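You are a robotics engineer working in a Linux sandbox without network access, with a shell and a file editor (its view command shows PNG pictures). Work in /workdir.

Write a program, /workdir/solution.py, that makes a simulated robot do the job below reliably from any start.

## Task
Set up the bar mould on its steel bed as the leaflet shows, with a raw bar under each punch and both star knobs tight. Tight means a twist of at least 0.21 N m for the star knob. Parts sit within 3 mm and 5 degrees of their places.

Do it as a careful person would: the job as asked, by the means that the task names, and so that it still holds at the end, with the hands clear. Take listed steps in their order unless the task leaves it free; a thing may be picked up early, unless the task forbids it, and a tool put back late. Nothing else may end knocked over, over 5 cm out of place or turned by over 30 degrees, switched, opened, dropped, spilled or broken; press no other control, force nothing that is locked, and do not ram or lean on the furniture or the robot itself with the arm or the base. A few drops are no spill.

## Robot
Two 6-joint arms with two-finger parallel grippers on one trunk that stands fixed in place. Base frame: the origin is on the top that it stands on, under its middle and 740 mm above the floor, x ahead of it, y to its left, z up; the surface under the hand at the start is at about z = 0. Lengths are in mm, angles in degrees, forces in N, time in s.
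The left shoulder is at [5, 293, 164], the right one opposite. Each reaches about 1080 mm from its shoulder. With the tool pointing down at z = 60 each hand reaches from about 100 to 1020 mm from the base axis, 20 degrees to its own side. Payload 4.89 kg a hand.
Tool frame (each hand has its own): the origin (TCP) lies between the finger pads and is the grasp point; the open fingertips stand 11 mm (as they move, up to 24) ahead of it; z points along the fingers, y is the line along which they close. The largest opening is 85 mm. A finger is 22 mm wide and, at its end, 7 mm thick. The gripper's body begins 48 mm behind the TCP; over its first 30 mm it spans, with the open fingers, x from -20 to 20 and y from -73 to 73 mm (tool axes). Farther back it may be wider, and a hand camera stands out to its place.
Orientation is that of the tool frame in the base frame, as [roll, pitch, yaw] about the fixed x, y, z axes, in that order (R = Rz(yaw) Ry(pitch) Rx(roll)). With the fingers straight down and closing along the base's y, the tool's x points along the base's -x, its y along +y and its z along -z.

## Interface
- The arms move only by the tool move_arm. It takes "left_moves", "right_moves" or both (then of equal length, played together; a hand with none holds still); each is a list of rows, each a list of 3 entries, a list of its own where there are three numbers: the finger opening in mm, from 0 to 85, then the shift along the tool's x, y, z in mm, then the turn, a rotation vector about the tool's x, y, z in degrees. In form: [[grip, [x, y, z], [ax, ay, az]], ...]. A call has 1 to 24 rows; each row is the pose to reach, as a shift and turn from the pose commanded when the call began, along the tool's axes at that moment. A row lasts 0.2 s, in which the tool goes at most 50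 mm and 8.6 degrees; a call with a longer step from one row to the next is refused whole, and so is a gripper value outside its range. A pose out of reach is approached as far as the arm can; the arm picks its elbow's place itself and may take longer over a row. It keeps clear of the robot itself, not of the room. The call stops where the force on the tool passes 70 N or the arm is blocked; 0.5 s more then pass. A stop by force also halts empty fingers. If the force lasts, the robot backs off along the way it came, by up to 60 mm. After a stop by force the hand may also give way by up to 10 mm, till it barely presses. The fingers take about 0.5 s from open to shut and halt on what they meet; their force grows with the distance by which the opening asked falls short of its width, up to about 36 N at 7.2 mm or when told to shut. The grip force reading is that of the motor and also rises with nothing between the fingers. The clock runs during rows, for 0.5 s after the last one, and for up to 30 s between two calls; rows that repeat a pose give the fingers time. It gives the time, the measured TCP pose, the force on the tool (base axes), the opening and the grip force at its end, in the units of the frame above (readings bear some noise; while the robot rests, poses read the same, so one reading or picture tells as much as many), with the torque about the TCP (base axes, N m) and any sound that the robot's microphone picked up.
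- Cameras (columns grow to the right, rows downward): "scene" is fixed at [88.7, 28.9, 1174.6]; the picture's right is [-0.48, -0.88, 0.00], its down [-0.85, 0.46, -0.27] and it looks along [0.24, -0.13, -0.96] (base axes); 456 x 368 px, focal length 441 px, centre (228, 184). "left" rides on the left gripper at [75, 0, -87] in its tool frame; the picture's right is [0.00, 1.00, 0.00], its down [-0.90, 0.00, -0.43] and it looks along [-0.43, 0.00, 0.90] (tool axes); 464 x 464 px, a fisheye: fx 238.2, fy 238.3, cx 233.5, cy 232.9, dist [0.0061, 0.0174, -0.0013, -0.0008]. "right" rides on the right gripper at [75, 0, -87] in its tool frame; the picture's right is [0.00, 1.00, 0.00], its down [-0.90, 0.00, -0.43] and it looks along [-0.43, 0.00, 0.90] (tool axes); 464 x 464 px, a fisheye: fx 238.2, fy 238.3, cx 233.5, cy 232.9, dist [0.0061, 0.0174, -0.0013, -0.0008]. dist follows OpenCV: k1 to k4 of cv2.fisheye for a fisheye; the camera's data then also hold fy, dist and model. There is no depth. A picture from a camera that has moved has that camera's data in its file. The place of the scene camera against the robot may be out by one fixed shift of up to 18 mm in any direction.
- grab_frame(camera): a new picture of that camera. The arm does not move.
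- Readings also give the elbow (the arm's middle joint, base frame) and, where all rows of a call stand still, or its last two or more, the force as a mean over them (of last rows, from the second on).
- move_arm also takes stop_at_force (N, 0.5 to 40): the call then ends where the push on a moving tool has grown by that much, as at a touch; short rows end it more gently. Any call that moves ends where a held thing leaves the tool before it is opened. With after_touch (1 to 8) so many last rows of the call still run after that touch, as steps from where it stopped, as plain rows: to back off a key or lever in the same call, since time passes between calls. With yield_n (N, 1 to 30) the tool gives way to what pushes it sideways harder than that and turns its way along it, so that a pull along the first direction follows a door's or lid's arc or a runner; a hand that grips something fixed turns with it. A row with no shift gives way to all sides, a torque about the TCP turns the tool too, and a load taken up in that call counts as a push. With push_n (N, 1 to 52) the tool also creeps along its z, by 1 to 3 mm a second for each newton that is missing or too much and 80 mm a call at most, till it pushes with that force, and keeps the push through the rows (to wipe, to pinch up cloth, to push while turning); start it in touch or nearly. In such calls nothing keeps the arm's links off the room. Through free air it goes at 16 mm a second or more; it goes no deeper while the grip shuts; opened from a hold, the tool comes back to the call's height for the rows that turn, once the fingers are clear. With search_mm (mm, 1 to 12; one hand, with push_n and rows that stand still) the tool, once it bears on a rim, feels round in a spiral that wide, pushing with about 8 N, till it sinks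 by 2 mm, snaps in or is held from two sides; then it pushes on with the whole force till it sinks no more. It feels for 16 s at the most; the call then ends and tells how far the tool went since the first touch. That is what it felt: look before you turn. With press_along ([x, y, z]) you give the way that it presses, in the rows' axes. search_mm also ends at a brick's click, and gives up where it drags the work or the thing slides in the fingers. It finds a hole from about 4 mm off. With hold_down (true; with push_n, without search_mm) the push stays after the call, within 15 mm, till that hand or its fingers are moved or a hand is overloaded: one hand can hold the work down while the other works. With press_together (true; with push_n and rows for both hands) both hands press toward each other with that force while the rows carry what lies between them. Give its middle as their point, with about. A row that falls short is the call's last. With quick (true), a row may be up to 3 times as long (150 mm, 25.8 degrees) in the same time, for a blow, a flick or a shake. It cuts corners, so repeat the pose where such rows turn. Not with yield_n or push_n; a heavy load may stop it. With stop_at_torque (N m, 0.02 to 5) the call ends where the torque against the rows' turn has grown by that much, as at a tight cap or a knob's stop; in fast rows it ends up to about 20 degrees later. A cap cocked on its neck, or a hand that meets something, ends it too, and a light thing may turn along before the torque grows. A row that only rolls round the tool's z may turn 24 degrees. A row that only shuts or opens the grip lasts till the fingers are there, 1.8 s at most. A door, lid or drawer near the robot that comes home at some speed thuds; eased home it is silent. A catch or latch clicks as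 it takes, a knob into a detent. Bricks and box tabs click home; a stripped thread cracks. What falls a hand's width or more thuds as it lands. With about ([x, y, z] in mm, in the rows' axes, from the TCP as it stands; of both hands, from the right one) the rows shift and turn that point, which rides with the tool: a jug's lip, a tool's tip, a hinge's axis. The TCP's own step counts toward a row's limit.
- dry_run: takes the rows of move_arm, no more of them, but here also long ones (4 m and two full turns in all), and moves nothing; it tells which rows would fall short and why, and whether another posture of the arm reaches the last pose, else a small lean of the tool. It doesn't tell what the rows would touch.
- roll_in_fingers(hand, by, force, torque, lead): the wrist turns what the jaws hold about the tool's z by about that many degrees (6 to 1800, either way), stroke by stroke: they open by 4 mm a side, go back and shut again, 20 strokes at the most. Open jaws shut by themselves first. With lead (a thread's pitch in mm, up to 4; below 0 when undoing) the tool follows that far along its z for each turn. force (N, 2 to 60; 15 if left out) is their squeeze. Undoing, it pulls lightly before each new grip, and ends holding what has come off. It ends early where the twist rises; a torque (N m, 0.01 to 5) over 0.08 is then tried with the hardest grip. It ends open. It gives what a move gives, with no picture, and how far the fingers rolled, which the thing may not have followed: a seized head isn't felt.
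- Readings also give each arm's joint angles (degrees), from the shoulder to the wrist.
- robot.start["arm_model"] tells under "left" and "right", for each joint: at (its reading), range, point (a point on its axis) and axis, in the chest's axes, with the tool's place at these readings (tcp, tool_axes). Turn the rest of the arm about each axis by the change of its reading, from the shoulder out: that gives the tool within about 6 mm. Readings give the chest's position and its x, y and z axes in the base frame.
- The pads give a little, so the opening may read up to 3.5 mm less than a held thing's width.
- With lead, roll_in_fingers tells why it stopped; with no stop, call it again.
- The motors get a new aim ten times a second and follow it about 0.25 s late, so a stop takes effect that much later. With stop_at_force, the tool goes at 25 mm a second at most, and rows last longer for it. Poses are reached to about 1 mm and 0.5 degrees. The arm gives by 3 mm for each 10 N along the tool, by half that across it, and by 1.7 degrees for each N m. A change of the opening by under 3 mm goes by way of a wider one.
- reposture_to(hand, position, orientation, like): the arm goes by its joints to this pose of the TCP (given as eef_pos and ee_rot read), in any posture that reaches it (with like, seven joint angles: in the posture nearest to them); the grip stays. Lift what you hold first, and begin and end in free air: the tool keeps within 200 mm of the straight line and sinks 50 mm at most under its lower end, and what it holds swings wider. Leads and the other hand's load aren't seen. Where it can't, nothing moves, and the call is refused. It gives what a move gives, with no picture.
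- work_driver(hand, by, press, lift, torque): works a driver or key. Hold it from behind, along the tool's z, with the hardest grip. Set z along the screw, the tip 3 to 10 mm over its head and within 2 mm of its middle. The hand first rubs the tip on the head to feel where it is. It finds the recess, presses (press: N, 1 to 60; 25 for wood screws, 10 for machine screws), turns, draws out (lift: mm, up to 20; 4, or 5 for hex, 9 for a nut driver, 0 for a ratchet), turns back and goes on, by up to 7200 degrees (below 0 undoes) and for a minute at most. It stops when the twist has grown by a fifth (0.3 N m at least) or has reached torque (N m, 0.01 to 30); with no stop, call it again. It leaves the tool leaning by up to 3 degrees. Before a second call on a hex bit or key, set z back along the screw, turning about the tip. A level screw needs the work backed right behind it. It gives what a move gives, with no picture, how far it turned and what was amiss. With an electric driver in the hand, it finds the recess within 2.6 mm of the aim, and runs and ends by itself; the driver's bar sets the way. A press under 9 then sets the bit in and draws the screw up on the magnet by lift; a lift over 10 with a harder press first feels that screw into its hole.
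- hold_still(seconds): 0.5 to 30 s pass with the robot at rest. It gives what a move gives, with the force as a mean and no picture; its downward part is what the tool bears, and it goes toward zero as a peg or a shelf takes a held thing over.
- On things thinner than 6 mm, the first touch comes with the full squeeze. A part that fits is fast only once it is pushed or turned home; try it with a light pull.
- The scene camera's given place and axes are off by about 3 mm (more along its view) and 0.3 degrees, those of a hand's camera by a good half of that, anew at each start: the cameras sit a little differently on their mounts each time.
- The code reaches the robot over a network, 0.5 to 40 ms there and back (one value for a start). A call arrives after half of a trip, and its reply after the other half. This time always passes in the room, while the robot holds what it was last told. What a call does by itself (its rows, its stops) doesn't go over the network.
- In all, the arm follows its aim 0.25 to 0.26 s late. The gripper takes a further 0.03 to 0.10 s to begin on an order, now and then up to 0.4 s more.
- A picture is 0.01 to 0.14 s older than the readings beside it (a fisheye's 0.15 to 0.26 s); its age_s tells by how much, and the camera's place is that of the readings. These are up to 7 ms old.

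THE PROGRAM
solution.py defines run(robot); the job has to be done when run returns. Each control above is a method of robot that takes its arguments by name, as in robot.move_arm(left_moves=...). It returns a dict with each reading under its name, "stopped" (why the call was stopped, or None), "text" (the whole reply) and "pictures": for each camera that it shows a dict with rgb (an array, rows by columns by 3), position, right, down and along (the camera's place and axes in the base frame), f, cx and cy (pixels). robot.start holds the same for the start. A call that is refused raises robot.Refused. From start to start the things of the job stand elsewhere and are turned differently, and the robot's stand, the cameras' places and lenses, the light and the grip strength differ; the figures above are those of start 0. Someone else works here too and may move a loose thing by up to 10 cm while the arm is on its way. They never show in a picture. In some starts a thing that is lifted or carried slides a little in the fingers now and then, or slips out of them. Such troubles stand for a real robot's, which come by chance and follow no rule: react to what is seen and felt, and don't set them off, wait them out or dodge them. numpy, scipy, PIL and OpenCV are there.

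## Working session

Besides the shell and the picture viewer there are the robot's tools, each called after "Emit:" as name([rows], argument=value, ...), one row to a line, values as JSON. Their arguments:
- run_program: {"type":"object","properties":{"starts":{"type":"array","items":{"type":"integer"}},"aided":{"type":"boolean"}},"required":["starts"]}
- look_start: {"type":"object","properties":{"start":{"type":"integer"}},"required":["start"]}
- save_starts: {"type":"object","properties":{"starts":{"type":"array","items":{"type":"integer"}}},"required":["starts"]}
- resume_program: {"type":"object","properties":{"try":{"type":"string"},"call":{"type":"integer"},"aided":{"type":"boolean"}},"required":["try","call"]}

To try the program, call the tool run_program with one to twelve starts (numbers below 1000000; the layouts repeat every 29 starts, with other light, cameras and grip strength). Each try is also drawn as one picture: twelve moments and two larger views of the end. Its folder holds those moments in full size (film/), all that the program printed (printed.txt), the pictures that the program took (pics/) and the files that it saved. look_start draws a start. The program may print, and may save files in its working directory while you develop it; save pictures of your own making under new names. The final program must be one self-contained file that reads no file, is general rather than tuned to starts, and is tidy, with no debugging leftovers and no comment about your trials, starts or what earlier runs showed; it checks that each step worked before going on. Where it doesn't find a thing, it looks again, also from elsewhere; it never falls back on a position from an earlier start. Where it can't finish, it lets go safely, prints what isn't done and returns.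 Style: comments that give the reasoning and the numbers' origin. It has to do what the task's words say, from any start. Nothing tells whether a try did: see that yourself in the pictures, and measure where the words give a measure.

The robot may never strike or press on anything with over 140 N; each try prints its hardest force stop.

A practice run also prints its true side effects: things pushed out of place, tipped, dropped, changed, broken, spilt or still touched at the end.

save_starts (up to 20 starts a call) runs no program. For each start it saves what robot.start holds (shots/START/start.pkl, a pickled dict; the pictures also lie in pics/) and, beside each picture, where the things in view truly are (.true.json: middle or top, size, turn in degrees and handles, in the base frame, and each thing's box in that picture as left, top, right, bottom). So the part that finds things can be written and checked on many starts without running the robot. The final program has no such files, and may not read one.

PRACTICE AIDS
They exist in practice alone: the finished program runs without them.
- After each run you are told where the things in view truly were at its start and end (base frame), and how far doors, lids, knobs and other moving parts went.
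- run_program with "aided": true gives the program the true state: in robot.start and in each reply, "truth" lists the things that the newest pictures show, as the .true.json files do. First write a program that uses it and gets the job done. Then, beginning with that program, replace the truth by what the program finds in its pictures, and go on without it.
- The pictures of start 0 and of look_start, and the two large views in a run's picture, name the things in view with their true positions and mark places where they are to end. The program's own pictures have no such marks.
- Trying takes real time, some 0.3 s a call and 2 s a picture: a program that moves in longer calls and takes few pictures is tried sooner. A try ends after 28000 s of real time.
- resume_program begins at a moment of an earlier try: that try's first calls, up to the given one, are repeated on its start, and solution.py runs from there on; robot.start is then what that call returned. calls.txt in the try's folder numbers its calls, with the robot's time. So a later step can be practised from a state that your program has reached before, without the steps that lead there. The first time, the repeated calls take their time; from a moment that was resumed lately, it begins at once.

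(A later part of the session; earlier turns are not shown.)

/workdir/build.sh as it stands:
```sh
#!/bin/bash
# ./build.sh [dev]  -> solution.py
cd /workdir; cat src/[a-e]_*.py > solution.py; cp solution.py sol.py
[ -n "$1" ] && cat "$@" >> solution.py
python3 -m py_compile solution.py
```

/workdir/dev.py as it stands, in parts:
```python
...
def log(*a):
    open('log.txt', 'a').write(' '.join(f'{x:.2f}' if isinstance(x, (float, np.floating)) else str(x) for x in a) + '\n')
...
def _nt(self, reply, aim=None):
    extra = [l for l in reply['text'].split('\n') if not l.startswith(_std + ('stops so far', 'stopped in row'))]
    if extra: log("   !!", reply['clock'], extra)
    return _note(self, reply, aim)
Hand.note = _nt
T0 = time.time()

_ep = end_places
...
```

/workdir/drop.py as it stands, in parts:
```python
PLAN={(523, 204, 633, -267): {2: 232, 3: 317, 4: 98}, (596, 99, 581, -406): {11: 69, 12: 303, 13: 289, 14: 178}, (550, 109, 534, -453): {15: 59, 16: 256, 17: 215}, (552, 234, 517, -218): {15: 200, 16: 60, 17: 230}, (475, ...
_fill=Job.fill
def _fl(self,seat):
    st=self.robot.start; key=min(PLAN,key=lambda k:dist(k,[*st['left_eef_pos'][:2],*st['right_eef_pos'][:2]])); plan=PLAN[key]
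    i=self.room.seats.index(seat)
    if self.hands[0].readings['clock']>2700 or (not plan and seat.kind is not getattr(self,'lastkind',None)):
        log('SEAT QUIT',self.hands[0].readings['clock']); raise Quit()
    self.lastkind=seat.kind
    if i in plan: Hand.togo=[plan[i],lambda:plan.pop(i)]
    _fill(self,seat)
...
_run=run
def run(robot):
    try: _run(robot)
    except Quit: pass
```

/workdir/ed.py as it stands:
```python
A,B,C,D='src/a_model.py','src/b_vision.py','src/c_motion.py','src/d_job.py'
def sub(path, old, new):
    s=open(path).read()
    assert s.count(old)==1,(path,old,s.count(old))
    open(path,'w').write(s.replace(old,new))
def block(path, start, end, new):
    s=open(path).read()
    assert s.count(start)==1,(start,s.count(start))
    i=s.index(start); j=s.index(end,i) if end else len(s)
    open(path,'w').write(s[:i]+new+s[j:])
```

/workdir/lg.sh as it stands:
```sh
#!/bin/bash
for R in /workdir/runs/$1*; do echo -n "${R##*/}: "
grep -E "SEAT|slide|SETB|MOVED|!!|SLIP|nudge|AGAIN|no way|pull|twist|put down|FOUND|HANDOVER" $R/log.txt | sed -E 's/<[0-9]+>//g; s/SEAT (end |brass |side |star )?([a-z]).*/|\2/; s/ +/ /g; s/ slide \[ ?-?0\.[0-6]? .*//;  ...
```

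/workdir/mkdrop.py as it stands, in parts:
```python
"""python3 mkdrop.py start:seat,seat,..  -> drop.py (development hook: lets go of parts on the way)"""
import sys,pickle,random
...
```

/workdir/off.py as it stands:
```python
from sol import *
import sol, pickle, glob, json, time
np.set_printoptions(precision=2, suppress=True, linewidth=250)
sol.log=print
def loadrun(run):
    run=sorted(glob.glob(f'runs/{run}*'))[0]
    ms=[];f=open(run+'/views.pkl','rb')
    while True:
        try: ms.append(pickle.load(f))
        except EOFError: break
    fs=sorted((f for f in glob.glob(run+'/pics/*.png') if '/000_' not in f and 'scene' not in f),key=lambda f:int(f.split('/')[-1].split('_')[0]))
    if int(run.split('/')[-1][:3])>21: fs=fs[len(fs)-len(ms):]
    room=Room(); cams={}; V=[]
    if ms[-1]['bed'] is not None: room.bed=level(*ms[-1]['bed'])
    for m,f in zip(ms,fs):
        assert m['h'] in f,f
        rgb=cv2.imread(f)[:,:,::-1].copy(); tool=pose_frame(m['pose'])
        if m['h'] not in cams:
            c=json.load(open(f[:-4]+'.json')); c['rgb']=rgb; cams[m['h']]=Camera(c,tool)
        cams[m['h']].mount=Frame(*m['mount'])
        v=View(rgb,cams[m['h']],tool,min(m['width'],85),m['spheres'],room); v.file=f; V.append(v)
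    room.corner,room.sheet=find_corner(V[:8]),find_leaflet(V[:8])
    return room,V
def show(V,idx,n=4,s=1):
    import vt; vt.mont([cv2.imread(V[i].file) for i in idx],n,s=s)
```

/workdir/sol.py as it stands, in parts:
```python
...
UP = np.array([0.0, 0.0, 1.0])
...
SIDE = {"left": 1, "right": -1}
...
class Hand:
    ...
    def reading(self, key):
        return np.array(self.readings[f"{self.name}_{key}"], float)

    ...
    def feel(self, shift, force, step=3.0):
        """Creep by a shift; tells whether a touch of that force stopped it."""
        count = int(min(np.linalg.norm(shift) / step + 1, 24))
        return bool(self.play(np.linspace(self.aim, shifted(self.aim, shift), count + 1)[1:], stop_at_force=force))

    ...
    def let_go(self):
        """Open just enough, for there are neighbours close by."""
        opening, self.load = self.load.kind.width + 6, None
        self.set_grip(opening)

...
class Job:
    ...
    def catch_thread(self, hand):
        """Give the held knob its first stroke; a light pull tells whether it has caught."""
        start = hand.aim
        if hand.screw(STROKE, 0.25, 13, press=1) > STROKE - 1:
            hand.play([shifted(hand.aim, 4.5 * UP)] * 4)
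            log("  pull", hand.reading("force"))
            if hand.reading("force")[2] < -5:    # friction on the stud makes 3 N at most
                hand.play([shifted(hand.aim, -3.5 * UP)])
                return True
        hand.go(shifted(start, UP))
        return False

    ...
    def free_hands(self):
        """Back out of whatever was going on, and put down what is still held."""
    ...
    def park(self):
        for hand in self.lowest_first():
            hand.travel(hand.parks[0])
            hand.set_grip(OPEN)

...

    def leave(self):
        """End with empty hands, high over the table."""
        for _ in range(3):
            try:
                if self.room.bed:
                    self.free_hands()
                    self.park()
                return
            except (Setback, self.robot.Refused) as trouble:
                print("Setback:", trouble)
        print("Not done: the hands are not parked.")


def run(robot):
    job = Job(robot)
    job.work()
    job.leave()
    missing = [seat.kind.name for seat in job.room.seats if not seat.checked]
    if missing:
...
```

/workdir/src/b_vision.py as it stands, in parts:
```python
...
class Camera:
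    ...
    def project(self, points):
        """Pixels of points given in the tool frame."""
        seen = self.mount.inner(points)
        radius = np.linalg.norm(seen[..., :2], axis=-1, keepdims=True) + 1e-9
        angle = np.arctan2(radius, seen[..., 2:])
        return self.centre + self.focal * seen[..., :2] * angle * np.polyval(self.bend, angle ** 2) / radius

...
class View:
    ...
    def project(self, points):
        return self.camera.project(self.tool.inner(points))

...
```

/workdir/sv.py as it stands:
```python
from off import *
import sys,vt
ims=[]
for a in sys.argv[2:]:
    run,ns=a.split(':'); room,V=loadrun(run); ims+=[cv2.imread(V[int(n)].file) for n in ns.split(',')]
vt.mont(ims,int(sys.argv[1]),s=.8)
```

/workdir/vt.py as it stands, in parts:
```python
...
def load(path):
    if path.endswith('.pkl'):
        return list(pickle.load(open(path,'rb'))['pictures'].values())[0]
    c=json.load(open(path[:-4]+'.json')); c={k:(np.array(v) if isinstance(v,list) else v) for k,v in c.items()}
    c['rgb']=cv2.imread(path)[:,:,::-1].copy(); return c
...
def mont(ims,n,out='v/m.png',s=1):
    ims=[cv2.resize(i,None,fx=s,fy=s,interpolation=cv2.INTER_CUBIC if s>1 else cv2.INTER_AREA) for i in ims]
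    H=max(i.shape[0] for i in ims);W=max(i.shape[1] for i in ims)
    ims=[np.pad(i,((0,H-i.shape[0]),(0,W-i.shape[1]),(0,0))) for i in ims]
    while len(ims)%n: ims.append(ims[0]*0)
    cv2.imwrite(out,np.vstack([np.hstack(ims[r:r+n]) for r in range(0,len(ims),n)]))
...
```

```bash
cd /workdir && R=$(ls -d runs/032*start4); sed -n 290,306p $R/log.txt | cut -c1-200; cat vt.py; python3 sv.py 4 032_start4:139,140,141,142,143,144,145,146,151,152,162,163
```

```text
  screw -288.00 -288.00 [  0.    0.8  -0.1  -0.4   0.1 287.9] [-0.1  0.2 -0.4] [ 0.01 -0.01  0.  ] 44.90
  screw 288.00 288.00 [   0.3   -0.6   -1.3   -0.2    0.  -288.6] [ 4.4 -2.8  0.5] [-0.07  0.09  0.03] 32.50
  screw -288.00 -288.00 [ -0.6   0.2   0.   -0.1   0.  287.9] [ 0.9  0.1 -0.4] [ 0.05  0.   -0.04] 45.40
  screw 174.40 174.40 [   1.1   -0.3   -0.7   -0.3    0.1 -175.1] [ 3.7  1.2 -0.7] [-0.02  0.03  0.04] 32.40
<140>  bed [ 0.34  0.22 -0.  ] 0.15 [1.   0.87 1.   0.81]
  shows 0.95
SEAT star knob 987.10 1043 99
<141>  sight star knob [266.76 207.73  22.  ] -31.82 [ 1. nan nan nan] 0.96 0.81
  grip left [ 0.    0.   13.64] [266.76 207.73  35.64 180.    -0.   292.18] 45 999.50
  closed 32.80 43.6 [-0.06 -0.43  0.56  0.    0.2   0.02]
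<142>  held [0. 0.] 32.80
   SLIP forced [405. 110. 156.]
SETBACK forced drop
<143><144><145><146><147><148><149><150>stock star knob [(749, 258, 22, 3, 0.42), (82, -334, 22, 0, 0.25)]
SEAT star knob 1045.40 1105 105
SETBACK no star knob was found within reach
<151><152><153><154><155><156><157><158><159><160><161><162><163><164><165><166><167><168><169><170>stock star knob [(76, -334, 22, 0, 0.21)]
import cv2, numpy as np, pickle, json, glob, os
def load(path):
    if path.endswith('.pkl'):
        return list(pickle.load(open(path,'rb'))['pictures'].values())[0]
    c=json.load(open(path[:-4]+'.json')); c={k:(np.array(v) if isinstance(v,list) else v) for k,v in c.items()}
    c['rgb']=cv2.imread(path)[:,:,::-1].copy(); return c
def proj(c,P):
    d=np.asarray(P,float)-c['position']
    x,y,z=d@c['right'],d@c['down'],d@c['along']
    if 'dist' not in c: return np.stack([c['cx']+c['f']*x/z,c['cy']+c['f']*y/z],-1)
    r=np.hypot(x,y)+1e-9; t=np.arctan2(r,z); k=c['dist']
    s=t*(1+k[0]*t**2+k[1]*t**4+k[2]*t**6+k[3]*t**8)/r
    return np.stack([c['cx']+c['f']*x*s,c['cy']+c['fy']*y*s],-1)
def ortho(c,ctr,yaw,z,w,h,res=0.25,grid=10):
    a=np.radians(yaw);u=np.array([np.cos(a),np.sin(a),0]);v=np.array([-np.sin(a),np.cos(a),0])
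    X,Y=np.meshgrid(np.arange(-w/2,w/2,res),-np.arange(-h/2,h/2,res))
    P=np.array([ctr[0],ctr[1],z])+X[...,None]*u+Y[...,None]*v
    q=proj(c,P).astype(np.float32)
    im=cv2.remap(c['rgb'],q[...,0],q[...,1],cv2.INTER_CUBIC)[:,:,::-1].copy()
    if grid:
        for g in np.arange(-(w//2//grid)*grid,w/2,grid):
            x=int(round((g+w/2)/res)); cv2.line(im,(x,0),(x,8),(0,255,0)); cv2.putText(im,str(int(g)),(x-8,20),0,.35,(0,160,0))
            for g2 in np.arange(-(h//2//grid)*grid,h/2,grid):
                y=int(round((h/2-g2)/res)); cv2.circle(im,(x,y),1,(0,255,0),-1)
        for g2 in np.arange(-(h//2//grid)*grid,h/2,grid):
            y=int(round((h/2-g2)/res)); cv2.putText(im,str(int(g2)),(0,y+4),0,.35,(0,160,0))
    return im
def mont(ims,n,out='v/m.png',s=1):
    ims=[cv2.resize(i,None,fx=s,fy=s,interpolation=cv2.INTER_CUBIC if s>1 else cv2.INTER_AREA) for i in ims]
    H=max(i.shape[0] for i in ims);W=max(i.shape[1] for i in ims)
    ims=[np.pad(i,((0,H-i.shape[0]),(0,W-i.shape[1]),(0,0))) for i in ims]
    while len(ims)%n: ims.append(ims[0]*0)
    cv2.imwrite(out,np.vstack([np.hstack(ims[r:r+n]) for r in range(0,len(ims),n)]))
def ray(c,u,v):
    x=(u-c['cx'])/c['f']; y=(v-c['cy'])/c.get('fy',c['f'])
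    if 'dist' in c:
        r=np.hypot(x,y); t=r; k=c['dist']
        for _ in range(20): t=r/(1+k[0]*t**2+k[1]*t**4+k[2]*t**6+k[3]*t**8)
        x,y=x/r*np.tan(t),y/r*np.tan(t)
    d=c['along']+x*c['right']+y*c['down']; return d/np.linalg.norm(d)
def tri(obs):
    A=np.zeros((3,3));b=np.zeros(3)
    for c,u,v in obs:
        d=ray(c,u,v);M=np.eye(3)-np.outer(d,d);A+=M;b+=M@c['position']
    p=np.linalg.solve(A,b); return np.round(p,1),[np.round(proj(c,p)-(u,v),1) for c,u,v in obs]
```

View /workdir/v/m.png

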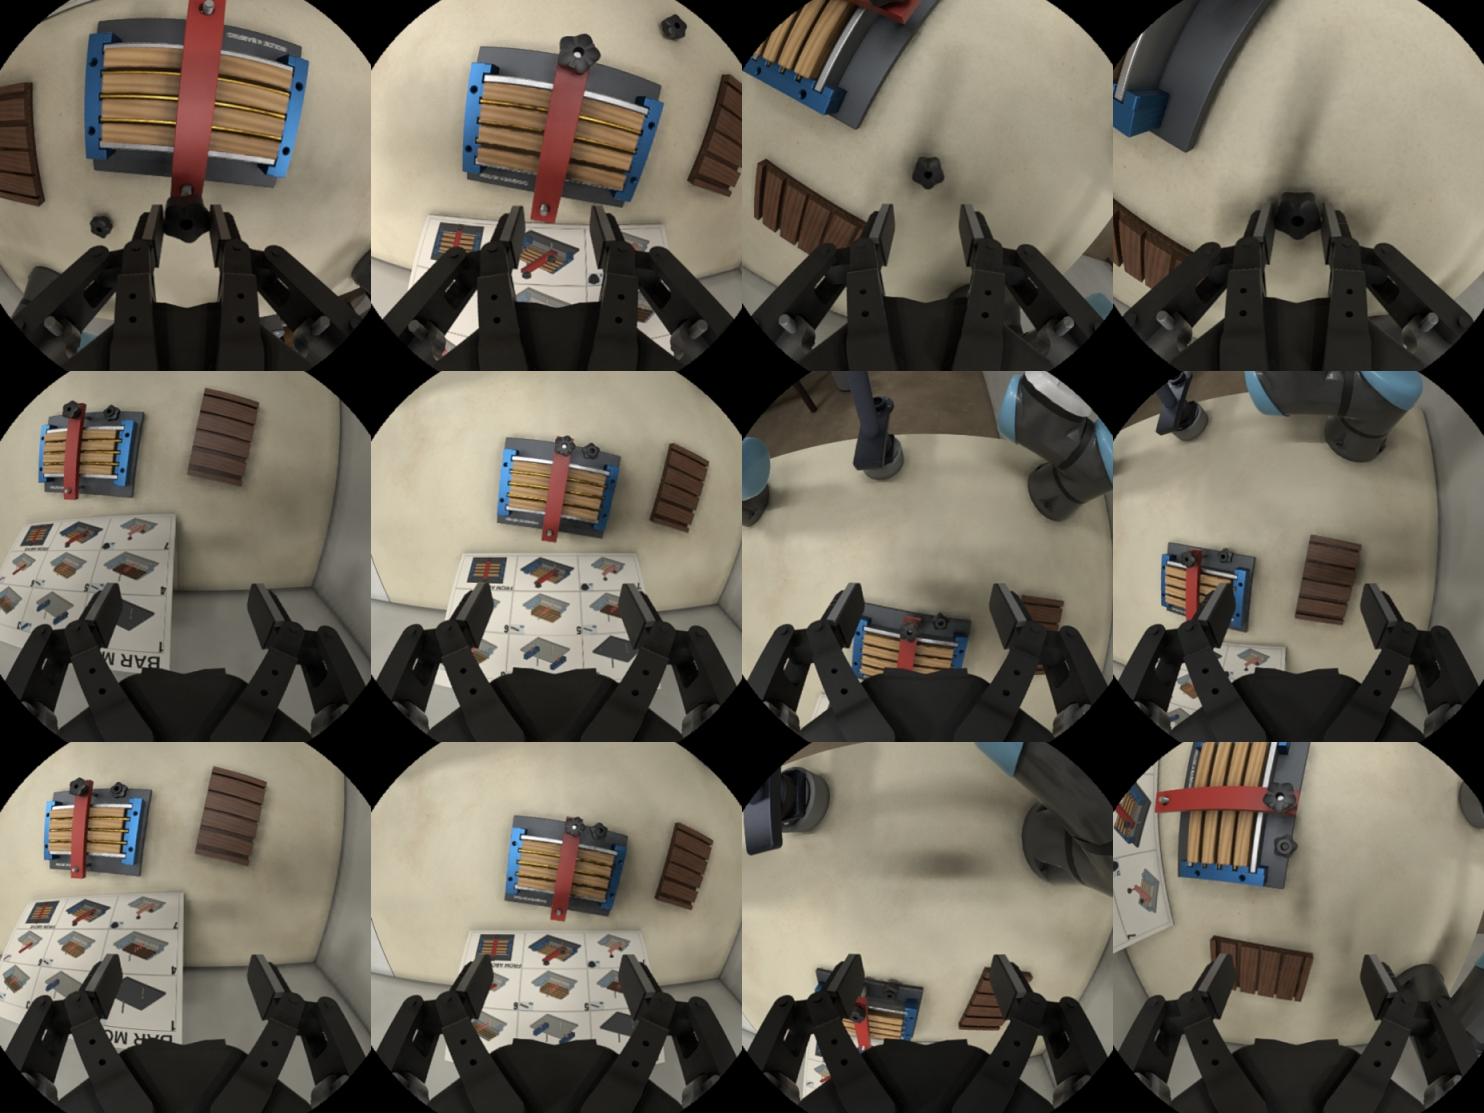

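```bash
cd /workdir && cat > t12.py <<'E'
from off import *
import vt
room,V=loadrun('032_start4')
ims=[]
for n,p in [(143,(349,130,25)),(144,(349,130,25)),(145,(349,130,25)),(152,(349,130,25)),(163,(349,130,25)),(164,(349,130,25)),(141,(266,207,15)),(139,(266,207,15))]:
    u,v=V[n].project(np.array(p,float)).astype(int); im=cv2.imread(V[n].file)
    im=np.pad(im,((50,50),(50,50),(0,0)))[v+10:v+90,u+10:u+90]
    ims.append((255*(im/255.)**.6).astype(np.uint8))
vt.mont(ims,4,s=4)
E
python3 t12.py
```

```text
(no output)
```

View /workdir/v/m.png

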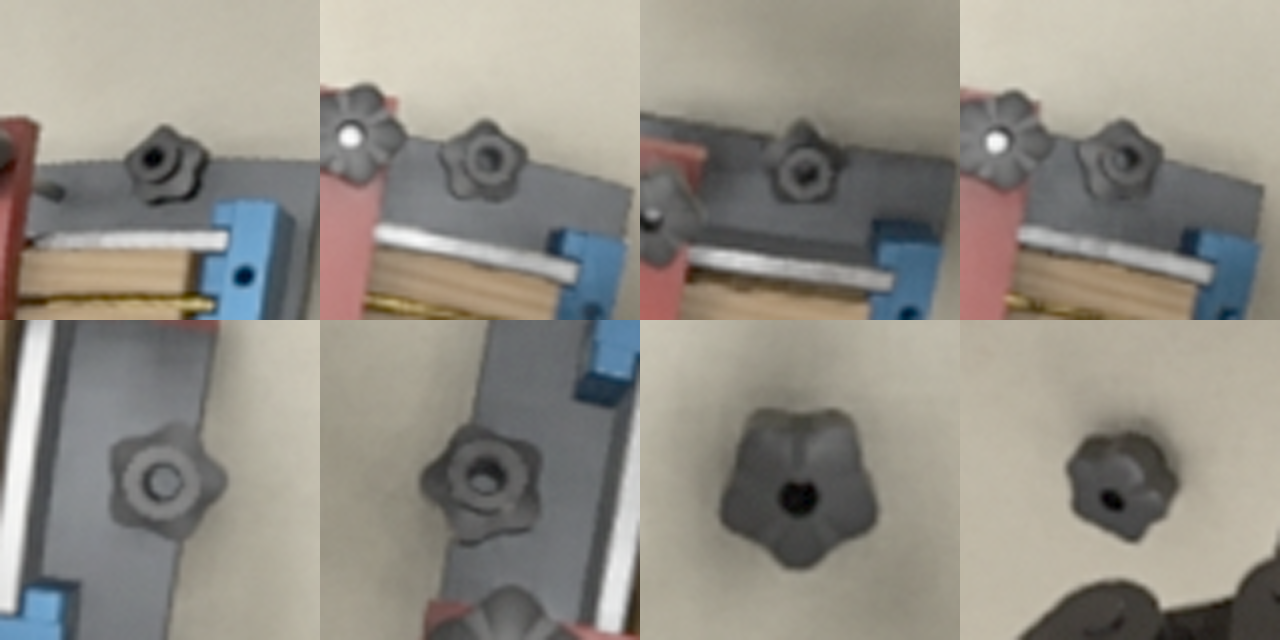

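```bash
cd /workdir && cat > e.py <<'E'
from ed import *
sub(D,'''            if hand.reading("force")[2] < -5:    # friction on the stud makes 3 N at most''','''            if hand.reading("force")[2] < -4:    # friction on the stud makes 3 N at most''')
block(D,'''    def leave(self):''','''def run(robot):''','''    def leave(self):
        """End with empty hands, high over the table."""
        for last in (False, False, True):
            try:
                for hand in self.hands:
                    if last and hand.load:    # no free patch was found: it goes on whatever is below
                        hand.feel(-hand.aim[2] * UP, 6)
                        hand.let_go()
                if self.room.bed:
                    self.free_hands()
                    self.park()
                return
            except (Setback, self.robot.Refused) as trouble:
                print("Setback:", trouble)
        print("Not done: parking the hands.")


''')
sub('dev.py','''    if extra: log("   !!", reply['clock'], extra)
''','''    if extra: log("   !!", reply['clock'], extra)
    F = max(np.linalg.norm(reply[n + '_force']) for n in SIDE); s = reply['stopped'] or ''
    if F > 28 or '70' in s or 'block' in s: log("   !! HARD", reply['clock'], self.name, round(F), s[:160], reply[self.name + '_eef_pos'])
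    elif s: log("   stop", s[:160], round(F))
''')
sub('mkdrop.py','''plan=PLAN[key]
''','''plan=PLAN[key]
    if dist(key,[*st['left_eef_pos'][:2],*st['right_eef_pos'][:2]])>2.5: return _fill(self,seat)
''')
E
python3 e.py; grep PLAN= drop.py; python3 - <<'E'
import pickle
st=pickle.load(open('/workdir/shots/16/start.pkl','rb'));print(st['left_eef_pos'],st['right_eef_pos'])
E
```

```text
PLAN={(523, 204, 633, -267): {2: 232, 3: 317, 4: 98}, (596, 99, 581, -406): {11: 69, 12: 303, 13: 289, 14: 178}, (550, 109, 534, -453): {15: 59, 16: 256, 17: 215}, (552, 234, 517, -218): {15: 200, 16: 60, 17: 230}, (475, 298, 567, -199): {2: 120, 3: 290, 5: 300}, (466, 90, 556, -524): {0: 250, 1: 120, 2: 170}, (548, 123, 676, -349): {16: 150, 17: 300}, (524, 200, 673, -312): {9: 300, 10: 330, 13: 330, 14: 300}}
[522.8, 203.9, 355.2] [632.9, -266.7, 315.5]
```

```bash
cd /workdir && python3 mkdrop.py a 16:2@232,3@317,4@98 && ./build.sh dev.py drop.py
```

```text
{(523, 204, 633, -267): {2: 232, 3: 317, 4: 98}}
```

Emit:
run_program(starts=[16,26,31,39,15,40,41,42])

```text
start 16: the program ran to its end; ended at 801 s after 548 calls; force stops 0; side effects: none; picture: runs/033_start16/film.png
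truly, at the start (base frame, mm): steel mould bed middle [426.0, 70.0, 41.0], turned -93.0 degrees; slotted end block middle [272.0, 204.0, 15.0], turned -162.0 degrees; slotted end block middle [271.0, 419.0, 15.0], turned -179.0 degrees; brass divider middle [339.0, 301.0, 23.0], turned -91.0 degrees; brass divider middle [377.0, 300.0, 23.0], turned -91.0 degrees; brass divider middle [415.0, 299.0, 23.0], turned -91.0 degrees; thick side wall middle [453.0, 298.0, 23.0], turned -91.0 degrees; thick side wall middle [491.0, 297.0, 23.0], turned -91.0 degrees; raw paste bar middle [136.0, -261.0, 6.0], turned -33.0 degrees; wooden punch middle [398.0, -193.0, 16.0], turned -96.0 degrees; raw paste bar middle [114.0, -96.0, 6.0], turned 94.0 degrees; wooden punch middle [443.0, -205.0, 16.0], turned -90.0 degrees; raw paste bar middle [278.0, -260.0, 6.0], turned 111.0 degrees; wooden punch middle [504.0, -253.0, 16.0], turned 96.0 degrees; raw paste bar middle [352.0, -180.0, 6.0], turned -88.0 degrees; wooden punch middle [631.0, -203.0, 16.0], turned -11.0 degrees
truly, at the end (base frame, mm): steel mould bed middle [426.0, 70.0, 41.0], turned -93.0 degrees; slotted end block middle [431.0, 165.0, 29.0], turned 87.0 degrees; slotted end block middle [422.0, -25.0, 29.0], turned -93.0 degrees; brass divider middle [427.0, 70.0, 29.0], turned -93.0 degrees; brass divider middle [450.0, 68.0, 29.0], turned 87.0 degrees; brass divider middle [404.0, 71.0, 29.0], turned -93.0 degrees; thick side wall middle [452.0, 298.0, 23.0], turned -92.0 degrees; thick side wall middle [490.0, 297.0, 23.0], turned -92.0 degrees; raw paste bar middle [136.0, -261.0, 6.0], turned -33.0 degrees; wooden punch middle [398.0, -193.0, 16.0], turned -96.0 degrees; raw paste bar middle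 [114.0, -96.0, 6.0], turned 94.0 degrees; wooden punch middle [443.0, -205.0, 16.0], turned -90.0 degrees; raw paste bar middle [278.0, -260.0, 6.0], turned 111.0 degrees; wooden punch middle [504.0, -253.0, 16.0], turned 96.0 degrees; raw paste bar middle [352.0, -180.0, 6.0], turned -88.0 degrees; wooden punch middle [631.0, -203.0, 16.0], turned -11.0 degrees
Setback: forced drop
Setback: forced drop
Setback: forced drop
Setback: the brass divider did not go in

start 26: the program ran to its end; ended at 1795 s after 1277 calls; force stops 0; side effects: none; picture: runs/033_start26/film.png
truly, at the start (base frame, mm): steel mould bed middle [438.0, 78.0, 41.0], turned -95.0 degrees; slotted end block middle [225.0, 388.0, 15.0], turned 10.0 degrees; slotted end block middle [87.0, 139.0, 15.0], turned 134.0 degrees; brass divider middle [333.0, 364.0, 23.0], turned -104.0 degrees; brass divider middle [370.0, 355.0, 23.0], turned -104.0 degrees; brass divider middle [407.0, 346.0, 23.0], turned -104.0 degrees; thick side wall middle [444.0, 338.0, 23.0], turned -104.0 degrees; thick side wall middle [481.0, 329.0, 23.0], turned -104.0 degrees; raw paste bar middle [206.0, -333.0, 6.0], turned 15.0 degrees; wooden punch middle [397.0, -205.0, 16.0], turned -87.0 degrees; raw paste bar middle [182.0, -91.0, 6.0], turned 82.0 degrees; wooden punch middle [449.0, -228.0, 16.0], turned -91.0 degrees; raw paste bar middle [311.0, -209.0, 6.0], turned -89.0 degrees; wooden punch middle [498.0, -192.0, 16.0], turned -89.0 degrees; raw paste bar middle [349.0, -190.0, 6.0], turned -88.0 degrees; wooden punch middle [539.0, -205.0, 16.0], turned -90.0 degrees
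truly, at the end (base frame, mm): steel mould bed middle [438.0, 78.0, 41.0], turned -95.0 degrees; slotted end block middle [429.0, -17.0, 29.0], turned -95.0 degrees; slotted end block middle [446.0, 173.0, 29.0], turned 85.0 degrees; brass divider middle [415.0, 80.0, 29.0], turned -95.0 degrees; brass divider middle [438.0, 78.0, 29.0], turned -95.0 degrees; brass divider middle [460.0, 76.0, 29.0], turned -95.0 degrees; thick side wall middle [485.0, 73.0, 29.0], turned -95.0 degrees; thick side wall middle [390.0, 83.0, 29.0], turned -95.0 degrees; raw paste bar middle [404.0, 83.0, 20.0], turned 85.0 degrees; wooden punch middle [427.0, 79.0, 42.0], turned -95.0 degrees; wooden punch middle [449.0, 77.0, 42.0], turned -95.0 degrees; wooden punch middle [471.0, 75.0, 42.0], turned -95.0 degrees; wooden punch middle [403.0, 82.0, 42.0], turned -95.0 degrees; red clamp bar middle [437.0, 78.0, 65.0], turned 85.0 degrees; star knob middle [512.0, 71.0, 82.0], turned -58.0 degrees; star knob middle [363.0, 85.0, 82.0], turned -1.0 degrees
Setback: the end block slipped out of the fingers
Setback: the side wall did not go in
Setback: the side wall slid in the fingers
Setback: the side wall did not go in
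Setback: the side wall slipped out of the fingers
The mould is set up and both knobs are tight.

start 31: the program ran to its end; ended at 1811 s after 1256 calls; force stops 0; side effects: none; picture: runs/033_start31/film.png
truly, at the start (base frame, mm): steel mould bed middle [391.0, 28.0, 41.0], turned -90.0 degrees; slotted end block middle [42.0, 277.0, 15.0], turned 1.0 degrees; slotted end block middle [172.0, 244.0, 15.0], turned -171.0 degrees; brass divider middle [287.0, 318.0, 23.0], turned -100.0 degrees; brass divider middle [325.0, 311.0, 23.0], turned -100.0 degrees; brass divider middle [362.0, 304.0, 23.0], turned -100.0 degrees; thick side wall middle [400.0, 298.0, 23.0], turned -100.0 degrees; thick side wall middle [522.0, 350.0, 15.0], turned 89.0 degrees; raw paste bar middle [140.0, -100.0, 6.0], turned -82.0 degrees; wooden punch middle [351.0, -250.0, 16.0], turned -95.0 degrees; raw paste bar middle [199.0, -232.0, 6.0], turned -96.0 degrees; wooden punch middle [401.0, -268.0, 16.0], turned -88.0 degrees; raw paste bar middle [252.0, -287.0, 6.0], turned -87.0 degrees; wooden punch middle [452.0, -266.0, 16.0], turned -92.0 degrees; raw paste bar middle [307.0, -218.0, 6.0], turned -90.0 degrees; wooden punch middle [600.0, -328.0, 16.0], turned -11.0 degrees
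truly, at the end (base frame, mm): steel mould bed middle [390.0, 26.0, 41.0], turned -91.0 degrees; slotted end block middle [389.0, -70.0, 29.0], turned -91.0 degrees; slotted end block middle [392.0, 121.0, 29.0], turned 89.0 degrees; brass divider middle [390.0, 27.0, 29.0], turned -91.0 degrees; brass divider middle [413.0, 25.0, 29.0], turned -91.0 degrees; brass divider middle [368.0, 26.0, 29.0], turned -91.0 degrees; thick side wall middle [343.0, 27.0, 29.0], turned -91.0 degrees; thick side wall middle [438.0, 26.0, 29.0], turned 89.0 degrees; wooden punch middle [425.0, 24.0, 42.0], turned -91.0 degrees; wooden punch middle [379.0, 25.0, 42.0], turned -91.0 degrees; wooden punch middle [402.0, 25.0, 42.0], turned -91.0 degrees; wooden punch middle [356.0, 26.0, 42.0], turned 89.0 degrees; red clamp bar middle [390.0, 25.0, 64.0], turned 89.0 degrees; star knob middle [465.0, 25.0, 82.0], turned 126.0 degrees; star knob middle [315.0, 27.0, 82.0], turned 33.0 degrees
Setback: the fingers missed the end block
Setback: the right arm was held up (short of its goal)
Setback: there is no free place for the end block
Setback: there is no free place for the end block
Setback: the end block slipped out of the fingers
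Setback: the clamp bar did not go in
Setback: the star knob needs another grip
The mould is set up and both knobs are tight.

start 39: the program ran to its end; ended at 1089 s after 812 calls; force stops 0; side effects: none; picture: runs/033_start39/film.png
truly, at the start (base frame, mm): steel mould bed middle [352.0, -77.0, 41.0], turned -90.0 degrees; slotted end block middle [109.0, 224.0, 15.0], turned -156.0 degrees; slotted end block middle [198.0, 164.0, 15.0], turned -5.0 degrees; brass divider middle [327.0, 207.0, 23.0], turned -62.0 degrees; brass divider middle [360.0, 225.0, 23.0], turned -62.0 degrees; brass divider middle [394.0, 243.0, 23.0], turned -62.0 degrees; thick side wall middle [427.0, 261.0, 23.0], turned -62.0 degrees; thick side wall middle [461.0, 279.0, 23.0], turned -62.0 degrees; raw paste bar middle [148.0, -304.0, 6.0], turned -90.0 degrees; wooden punch middle [484.0, -124.0, 16.0], turned -92.0 degrees; raw paste bar middle [213.0, -289.0, 6.0], turned -74.0 degrees; wooden punch middle [364.0, -346.0, 16.0], turned -83.0 degrees; raw paste bar middle [59.0, -188.0, 6.0], turned 135.0 degrees; wooden punch middle [433.0, -314.0, 16.0], turned -80.0 degrees; raw paste bar middle [289.0, -400.0, 6.0], turned 79.0 degrees; wooden punch middle [485.0, -317.0, 16.0], turned -91.0 degrees
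truly, at the end (base frame, mm): steel mould bed middle [351.0, -77.0, 41.0], turned -90.0 degrees; slotted end block middle [352.0, -173.0, 29.0], turned -90.0 degrees; slotted end block middle [351.0, 18.0, 29.0], turned 90.0 degrees; brass divider middle [374.0, -78.0, 29.0], turned -90.0 degrees; brass divider middle [352.0, -78.0, 29.0], turned -90.0 degrees; brass divider middle [329.0, -78.0, 29.0], turned -90.0 degrees; thick side wall middle [399.0, -76.0, 29.0], turned -90.0 degrees; thick side wall middle [304.0, -78.0, 29.0], turned -90.0 degrees; raw paste bar middle [317.0, -79.0, 20.0], turned -90.0 degrees; wooden punch middle [317.0, -77.0, 42.0], turned -90.0 degrees; raw paste bar middle [386.0, -76.0, 20.0], turned -90.0 degrees; wooden punch middle [340.0, -77.0, 42.0], turned -90.0 degrees; raw paste bar middle [363.0, -78.0, 20.0], turned 90.0 degrees; wooden punch middle [385.0, -77.0, 42.0], turned -90.0 degrees; raw paste bar middle [340.0, -78.0, 20.0], turned 91.0 degrees; wooden punch middle [363.0, -76.0, 42.0], turned -90.0 degrees
Setback: the fingers missed the end block
The mould is set up and both knobs are tight.

start 15: the program ran to its end; ended at 1065 s after 809 calls; force stops 0; side effects: none; picture: runs/033_start15/film.png
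truly, at the start (base frame, mm): steel mould bed middle [445.0, -30.0, 41.0], turned -89.0 degrees; slotted end block middle [222.0, 240.0, 15.0], turned 71.0 degrees; slotted end block middle [287.0, 87.0, 15.0], turned 142.0 degrees; brass divider middle [370.0, 256.0, 23.0], turned -92.0 degrees; brass divider middle [408.0, 254.0, 23.0], turned -92.0 degrees; brass divider middle [446.0, 253.0, 23.0], turned -92.0 degrees; thick side wall middle [484.0, 252.0, 23.0], turned -92.0 degrees; thick side wall middle [522.0, 251.0, 23.0], turned -92.0 degrees; raw paste bar middle [106.0, -281.0, 6.0], turned -53.0 degrees; wooden punch middle [399.0, -276.0, 16.0], turned -94.0 degrees; raw paste bar middle [210.0, -350.0, 6.0], turned -109.0 degrees; wooden punch middle [481.0, -298.0, 16.0], turned -99.0 degrees; raw paste bar middle [276.0, -272.0, 6.0], turned -85.0 degrees; wooden punch middle [628.0, -411.0, 16.0], turned 93.0 degrees; raw paste bar middle [355.0, -285.0, 6.0], turned -91.0 degrees; wooden punch middle [537.0, -321.0, 16.0], turned -86.0 degrees
truly, at the end (base frame, mm): steel mould bed middle [445.0, -31.0, 41.0], turned -89.0 degrees; slotted end block middle [447.0, -126.0, 29.0], turned -89.0 degrees; slotted end block middle [444.0, 65.0, 29.0], turned 91.0 degrees; brass divider middle [445.0, -31.0, 29.0], turned -89.0 degrees; brass divider middle [423.0, -32.0, 29.0], turned -89.0 degrees; thick side wall middle [493.0, -29.0, 29.0], turned -89.0 degrees; thick side wall middle [398.0, -31.0, 29.0], turned -89.0 degrees; wooden punch middle [479.0, -29.0, 42.0], turned -89.0 degrees; wooden punch middle [412.0, -30.0, 42.0], turned -89.0 degrees; wooden punch middle [457.0, -30.0, 42.0], turned 91.0 degrees; wooden punch middle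 [434.0, -30.0, 42.0], turned -89.0 degrees; red clamp bar middle [446.0, -30.0, 65.0], turned -89.0 degrees; star knob middle [520.0, -29.0, 82.0], turned 69.0 degrees; star knob middle [370.0, -32.0, 83.0], turned 122.0 degrees
Setback: the star knob needs another grip
The mould is set up and both knobs are tight.

start 40: the program ran to its end; ended at 1114 s after 837 calls; force stops 0; side effects: none; picture: runs/033_start40/film.png
truly, at the start (base frame, mm): steel mould bed middle [368.0, -92.0, 41.0], turned -90.0 degrees; slotted end block middle [91.0, 119.0, 15.0], turned 8.0 degrees; slotted end block middle [210.0, 286.0, 15.0], turned 170.0 degrees; brass divider middle [279.0, 244.0, 23.0], turned -94.0 degrees; brass divider middle [317.0, 242.0, 23.0], turned -94.0 degrees; brass divider middle [355.0, 240.0, 23.0], turned -94.0 degrees; thick side wall middle [393.0, 237.0, 23.0], turned -94.0 degrees; thick side wall middle [431.0, 235.0, 23.0], turned -94.0 degrees; raw paste bar middle [94.0, -229.0, 6.0], turned -22.0 degrees; wooden punch middle [435.0, -310.0, 16.0], turned -90.0 degrees; raw paste bar middle [202.0, -305.0, 6.0], turned -90.0 degrees; wooden punch middle [375.0, -340.0, 16.0], turned -101.0 degrees; raw paste bar middle [250.0, -332.0, 6.0], turned 89.0 degrees; wooden punch middle [585.0, -385.0, 16.0], turned 100.0 degrees; raw paste bar middle [312.0, -314.0, 6.0], turned -80.0 degrees; wooden punch middle [515.0, -347.0, 16.0], turned -79.0 degrees
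truly, at the end (base frame, mm): steel mould bed middle [367.0, -92.0, 41.0], turned -90.0 degrees; slotted end block middle [367.0, 4.0, 29.0], turned 90.0 degrees; slotted end block middle [368.0, -187.0, 29.0], turned -89.0 degrees; brass divider middle [345.0, -92.0, 29.0], turned -90.0 degrees; brass divider middle [390.0, -91.0, 29.0], turned -90.0 degrees; brass divider middle [367.0, -92.0, 29.0], turned -90.0 degrees; thick side wall middle [415.0, -91.0, 29.0], turned -90.0 degrees; thick side wall middle [320.0, -91.0, 29.0], turned -90.0 degrees; wooden punch middle [378.0, -92.0, 42.0], turned -90.0 degrees; wooden punch middle [333.0, -93.0, 42.0], turned -90.0 degrees; wooden punch middle [356.0, -93.0, 42.0], turned 90.0 degrees; wooden punch middle [401.0, -91.0, 42.0], turned -90.0 degrees; red clamp bar middle [368.0, -93.0, 65.0], turned -90.0 degrees; star knob middle [442.0, -91.0, 83.0], turned -81.0 degrees; star knob middle [292.0, -92.0, 82.0], turned 67.0 degrees
Setback: the punch slipped out of the fingers
The mould is set up and both knobs are tight.

start 41: the program ran to its end; ended at 1627 s after 1160 calls; force stops 0; side effects: none; picture: runs/033_start41/film.png
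truly, at the start (base frame, mm): steel mould bed middle [449.0, -32.0, 41.0], turned -87.0 degrees; slotted end block middle [52.0, 122.0, 15.0], turned 137.0 degrees; slotted end block middle [173.0, 118.0, 15.0], turned -159.0 degrees; brass divider middle [329.0, 206.0, 23.0], turned -74.0 degrees; brass divider middle [366.0, 217.0, 23.0], turned -74.0 degrees; brass divider middle [402.0, 228.0, 23.0], turned -74.0 degrees; thick side wall middle [439.0, 238.0, 23.0], turned -74.0 degrees; thick side wall middle [475.0, 249.0, 23.0], turned -74.0 degrees; raw paste bar middle [200.0, -342.0, 6.0], turned -84.0 degrees; wooden punch middle [397.0, -276.0, 16.0], turned -95.0 degrees; raw paste bar middle [265.0, -273.0, 6.0], turned -92.0 degrees; wooden punch middle [448.0, -294.0, 16.0], turned -90.0 degrees; raw paste bar middle [234.0, -95.0, 6.0], turned 86.0 degrees; wooden punch middle [492.0, -273.0, 16.0], turned -89.0 degrees; raw paste bar middle [316.0, -235.0, 6.0], turned -84.0 degrees; wooden punch middle [539.0, -305.0, 16.0], turned -90.0 degrees
truly, at the end (base frame, mm): steel mould bed middle [449.0, -32.0, 41.0], turned -87.0 degrees; slotted end block middle [455.0, -127.0, 29.0], turned -87.0 degrees; slotted end block middle [444.0, 63.0, 29.0], turned 93.0 degrees; brass divider middle [472.0, -32.0, 29.0], turned -87.0 degrees; brass divider middle [427.0, -34.0, 29.0], turned -87.0 degrees; brass divider middle [450.0, -33.0, 29.0], turned -87.0 degrees; thick side wall middle [402.0, -34.0, 29.0], turned -87.0 degrees; thick side wall middle [497.0, -29.0, 29.0], turned -87.0 degrees; wooden punch middle [438.0, -33.0, 42.0], turned -87.0 degrees; wooden punch middle [461.0, -31.0, 42.0], turned -87.0 degrees; wooden punch middle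 [483.0, -29.0, 42.0], turned -87.0 degrees; wooden punch middle [415.0, -33.0, 42.0], turned -87.0 degrees; red clamp bar middle [449.0, -32.0, 65.0], turned 93.0 degrees; star knob middle [524.0, -28.0, 82.0], turned -134.0 degrees; star knob middle [375.0, -37.0, 83.0], turned -63.0 degrees
Setback: the end block slipped out of the fingers
Setback: the end block slipped out of the fingers
Setback: the brass divider slipped out of the fingers
Setback: the fingers met something beside the punch
Setback: there is no free way for the right arm
Setback: the punch slipped out of the fingers
The mould is set up and both knobs are tight.

start 42: the program ran to its end; ended at 1425 s after 1047 calls; force stops 0; side effects: none; picture: runs/033_start42/film.png
truly, at the start (base frame, mm): steel mould bed middle [415.0, 45.0, 41.0], turned -90.0 degrees; slotted end block middle [167.0, 355.0, 15.0], turned -3.0 degrees; slotted end block middle [291.0, 387.0, 15.0], turned 172.0 degrees; brass divider middle [374.0, 322.0, 23.0], turned -111.0 degrees; brass divider middle [409.0, 308.0, 23.0], turned -111.0 degrees; brass divider middle [445.0, 295.0, 23.0], turned -111.0 degrees; thick side wall middle [480.0, 281.0, 23.0], turned -111.0 degrees; thick side wall middle [241.0, 244.0, 15.0], turned 87.0 degrees; raw paste bar middle [213.0, -200.0, 6.0], turned -94.0 degrees; wooden punch middle [386.0, -221.0, 16.0], turned -84.0 degrees; raw paste bar middle [252.0, -205.0, 6.0], turned -90.0 degrees; wooden punch middle [468.0, -223.0, 16.0], turned -98.0 degrees; raw paste bar middle [317.0, -273.0, 6.0], turned 103.0 degrees; wooden punch middle [619.0, -246.0, 16.0], turned -171.0 degrees; raw paste bar middle [126.0, -46.0, 6.0], turned 98.0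 degrees; wooden punch middle [538.0, -34.0, 16.0], turned 91.0 degrees
truly, at the end (base frame, mm): steel mould bed middle [415.0, 45.0, 41.0], turned -90.0 degrees; slotted end block middle [415.0, -50.0, 29.0], turned -90.0 degrees; slotted end block middle [415.0, 140.0, 29.0], turned 90.0 degrees; brass divider middle [392.0, 44.0, 29.0], turned -90.0 degrees; brass divider middle [437.0, 45.0, 29.0], turned -90.0 degrees; brass divider middle [415.0, 44.0, 29.0], turned -90.0 degrees; thick side wall middle [367.0, 45.0, 29.0], turned -90.0 degrees; thick side wall middle [462.0, 46.0, 29.0], turned 90.0 degrees; wooden punch middle [426.0, 46.0, 42.0], turned -90.0 degrees; wooden punch middle [403.0, 46.0, 42.0], turned -90.0 degrees; wooden punch middle [381.0, 46.0, 42.0], turned -90.0 degrees; wooden punch middle [449.0, 46.0, 42.0], turned 90.0 degrees; red clamp bar middle [414.0, 46.0, 65.0], turned 90.0 degrees; star knob middle [340.0, 45.0, 83.0], turned 157.0 degrees; star knob middle [490.0, 45.0, 82.0], turned 168.0 degrees
Setback: the fingers missed the end block
Setback: the end block slipped out of the fingers
Setback: the fingers met something beside the punch
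The mould is set up and both knobs are tight.
```

```bash
cd /workdir; ./lg.sh 033; cat > f.sh <<'E'
#!/bin/bash
# ./f.sh run pattern before after
sed -E 's/<([0-9]+)>(<[0-9]+>)*<([0-9]+)>/<\1-\3>/g' runs/$1/log.txt | grep -v -E "stock|stray|locate|  fit|   stop |  screw" | grep -B$3 -A$4 -E "$2" | cut -c1-${5:-170}
E
chmod +x f.sh; ./f.sh 033_start26 "did not go in" 24 2
```

```text
033_start15: |b|b|d|d 1.|d 0.8|w|w|r -1.|r|r|r 0.8|p|p|p -1.|p 0.8|c|k p-11.4|k ! star knob needs another grip putdown|k p-7.|t t14 0.06 0.15 t9 0.32 0.44 t11 0.32 0.40 t3 0.48 0.48SEAT DONE 1065.20 1283
033_start16: |b|b|d SLIP forced [394. 120. 146.]SETBACK forced drop FOUND 4 [388. 125. 66.] True|d putdown -1.|d SLIP forced [423. 38. 158.]SETBACK forced drop FOUND 30 [441. 68. 47.] True|d putdown HANDOVER|d SLIP forced [416. 251. 128.]SETBACK forced drop FOUND 4 [414. 285. 38.] False|d -3. ! brass divider did not go in putdown|d|wSEAT QUIT 800.90
033_start26: |b|b !! 144.80 ['heard: thud'] SLIP 109 -> [478. 74. 158.] 4.90 stopped in row 21  ! end block slipped out of the fingers FOUND 24 [440. 102. 45.] False|b|d|d|d|w -3. ! side wall did not go in putdown|w|w -4.2 ! side wall slid in the fingers putdown|w -2.8 ! side wall did not go in putdown FOUND 8 [429. -75. 30.] True|w putdown SLIP 42 -> [456. -75. 109.] 2.10 stopped in row 8 ( ! side wall slipped out of the fingers FOUND 8 [425. -75. 29.] True|w putdown -1.2|r|r|r|r nudge 1|p|p|p|p|c|k p-8.|k p-8.1|t t14 0.03 0.08 t14 0.08 0.15 t14 0.21 0.40 t2 0.40 0.40 t1 0.45 0.45 t1 0.43 0.43SEAT DONE 1794.90 1917
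033_start31: |b|b ! fingers missed the end block FOUND 24 [ 41. 277. 26.] False|b ! right arm was held up (short of its goal) putdown putdown putdown putdown putdown putdown putdown putdown putdown putdown putdown putdown putdown putdown putdown putdown putdown putdown putdown putdown !re is no free place for the end block putdown putdown putdown putdown putdown putdown putdown putdown putdown putdown putdown putdown putdown putdown putdown putdown putdown putdown putdown putdown !re is no free place for the end block putdown putdown putdown putdown putdown SLIP 141 -> [ 444. -476. 90.] 4.50 stopped in row 18  ! end block slipped out of the fingers FOUND 30 [ 423. -480. 23.] False|b HANDOVER|d|d|d|w 1.4|w 1.2|r -1.2|r|r|r|p|p|p|p|c -1.4 ! clamp bar did not go in putdown|c|k p-10.2|k ! star knob needs another grip putdown|k p-6.|t t14 0.10 0.17 t14 0.24 0.37 t3 0.41 0.41 t1 0.47 0.47SEAT DONE 1811.30 1898
033_start39: |b|b ! fingers missed the end block FOUND 24 [180. 262. 28.] False|b|d|d|d|w|w|r|r|r|r|p|p|p 1.|p|c|k p-10.8|k p-9.6|t t14 0.07 0.16 t14 0.20 0.41 t7 0.39 0.39 t3 0.45 0.45SEAT DONE 1089.00 1296
033_start40: |b|b 0.8|d|d|d|w|w|r|r|r|r|p|p|p|p SLIP 45 -> [ 379. -325. 120.] 2.40 stopped in row 8 ( ! punch slipped out of the fingers FOUND 32 [ 392. -334. 18.] False|p HANDOVER|c|k p-6.9|k p-8.8|t t14 0.08 0.19 t14 0.14 0.19 t14 0.37 0.37 t11 0.32 0.39SEAT DONE 1113.80 1336
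033_start41: |b SLIP 142 -> [410. -35. 159.] 3.90 stopped in row 17  ! end block slipped out of the fingers FOUND 30 [414. -8. 38.] False FOUND 28 [ 98. -187. 14.] False|b HANDOVER SLIP 159 -> [485. -18. 148.] 1.20 stopped in row 3 ( ! end block slipped out of the fingers FOUND 24 [453. -39. 74.] True|b putdown|b|d 0.8|d|d SLIP 48 -> [370. 203. 125.] 2.30 stopped in row 8 ( ! brass divider slipped out of the fingers FOUND 4 [367. 216. 38.] False|d|w|w|r|r -1.|r|r|p ! fingers met something beside the punch FOUND 18 [ 510. -314. 31.] False|p|p|p no way [ 539.11 -216.87 122.93 179.93 -30.08 270.03] [447.11 7.45 159. 180. 0. 273.36] [(30.0), (-7.015106948920181)] !re is no free way for the right arm putdown|p|p SLIP 46 -> [ 436. -239. 121.] 2.30 stopped in row 8 ( ! punch slipped out of the fingers FOUND 18 [ 428. -244. 32.] False|p|c|k p-10.3|k p-7.6|t t14 0.05 0.07 t14 0.12 0.29 t9 0.32 0.41 t1 0.40 0.40SEAT DONE 1627.20 1745
033_start42: |b|b ! fingers missed the end block FOUND 24 [167. 356. 28.] False|b SLIP 144 -> [341. 87. 152.] 2.50 stopped in row 10  ! end block slipped out of the fingers FOUND 30 [286. 73. 37.] True|b putdown HANDOVER|d|d|d|w 1.2|w|r|r|r|r|p ! fingers met something beside the punch FOUND 18 [525. -62. 33.] False|p|p|p|p -2.6 nudge -1|c|k p-8.9|k p-7.6|t t14 0.06 0.10 t14 0.13 0.32 t12 0.28 0.44 t2 0.64 0.64SEAT DONE 1425.30 1570
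  lined [-0.11  0.48 34.6  -0.    0.59 -0.08]
  insert 10.10 True
  insert 10.10 True
  insert 10.10 True
  lined [-0.03  0.07 34.3   0.1   0.29 -0.18]
  insert 10.10 True
  insert 10.10 True
  insert 10.10 True
  lined [ 0.17  0.1  35.5   0.2  -0.11 -0.18]
  insert 10.10 True
  insert 9.90 True
  insert 9.80 True
  lined [ 0.08 -0.05 35.8   0.1  -0.01  0.22]
  insert 10.00 True
  insert 10.00 True
  insert 10.00 True
  lined [ 0.29 -0.12 33.8  -0.2  -0.21 -0.08]
  insert 10.10 True
  insert 10.00 True
  insert 10.00 True
  lined [ 0.16  0.06 34.9   0.3   0.09 -0.08]
  insert 9.60 True
  insert 9.40 True
  insert 9.60 True
SETBACK the side wall did not go in
  put down [395.35 -75.    39.9  180.     0.     0.  ] [-0.05 -1.2   9.9   0.2  -0.1   0.1 ]
SEAT side wall 446.40 489 52
--
  lined [ 0.44 -0.12 34.09  0.3   0.59  0.1 ]
  insert 9.79 True
  insert 9.69 True
  insert 9.69 True
  lined [ 0.12  0.17 35.69  0.3   0.19 -0.1 ]
  insert 9.59 True
  insert 9.59 True
  insert 9.59 True
  lined [-0.37  0.   34.59  0.1  -0.21 -0.1 ]
  insert 9.59 True
  insert 9.89 True
  insert 9.79 True
  lined [-0.16 -0.15 36.19  0.2  -0.21  0.2 ]
  insert 9.79 True
  insert 9.69 True
  insert 9.59 True
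  lined [-0.15 -0.12 35.09 -0.3  -0.11  0.1 ]
  insert 9.69 True
  insert 9.69 True
  insert 9.69 True
  lined [ 0.51 -0.03 34.89  0.1  -0.11 -0.2 ]
  insert 9.59 True
  insert 9.49 True
  insert 9.49 True
SETBACK the side wall did not go in
  put down [394.39 -75.    40.5  180.     0.     0.  ] [1.01 0.1  8.9  0.1  0.1  0.  ]
  FOUND 8 [429. -75.  30.] True
```

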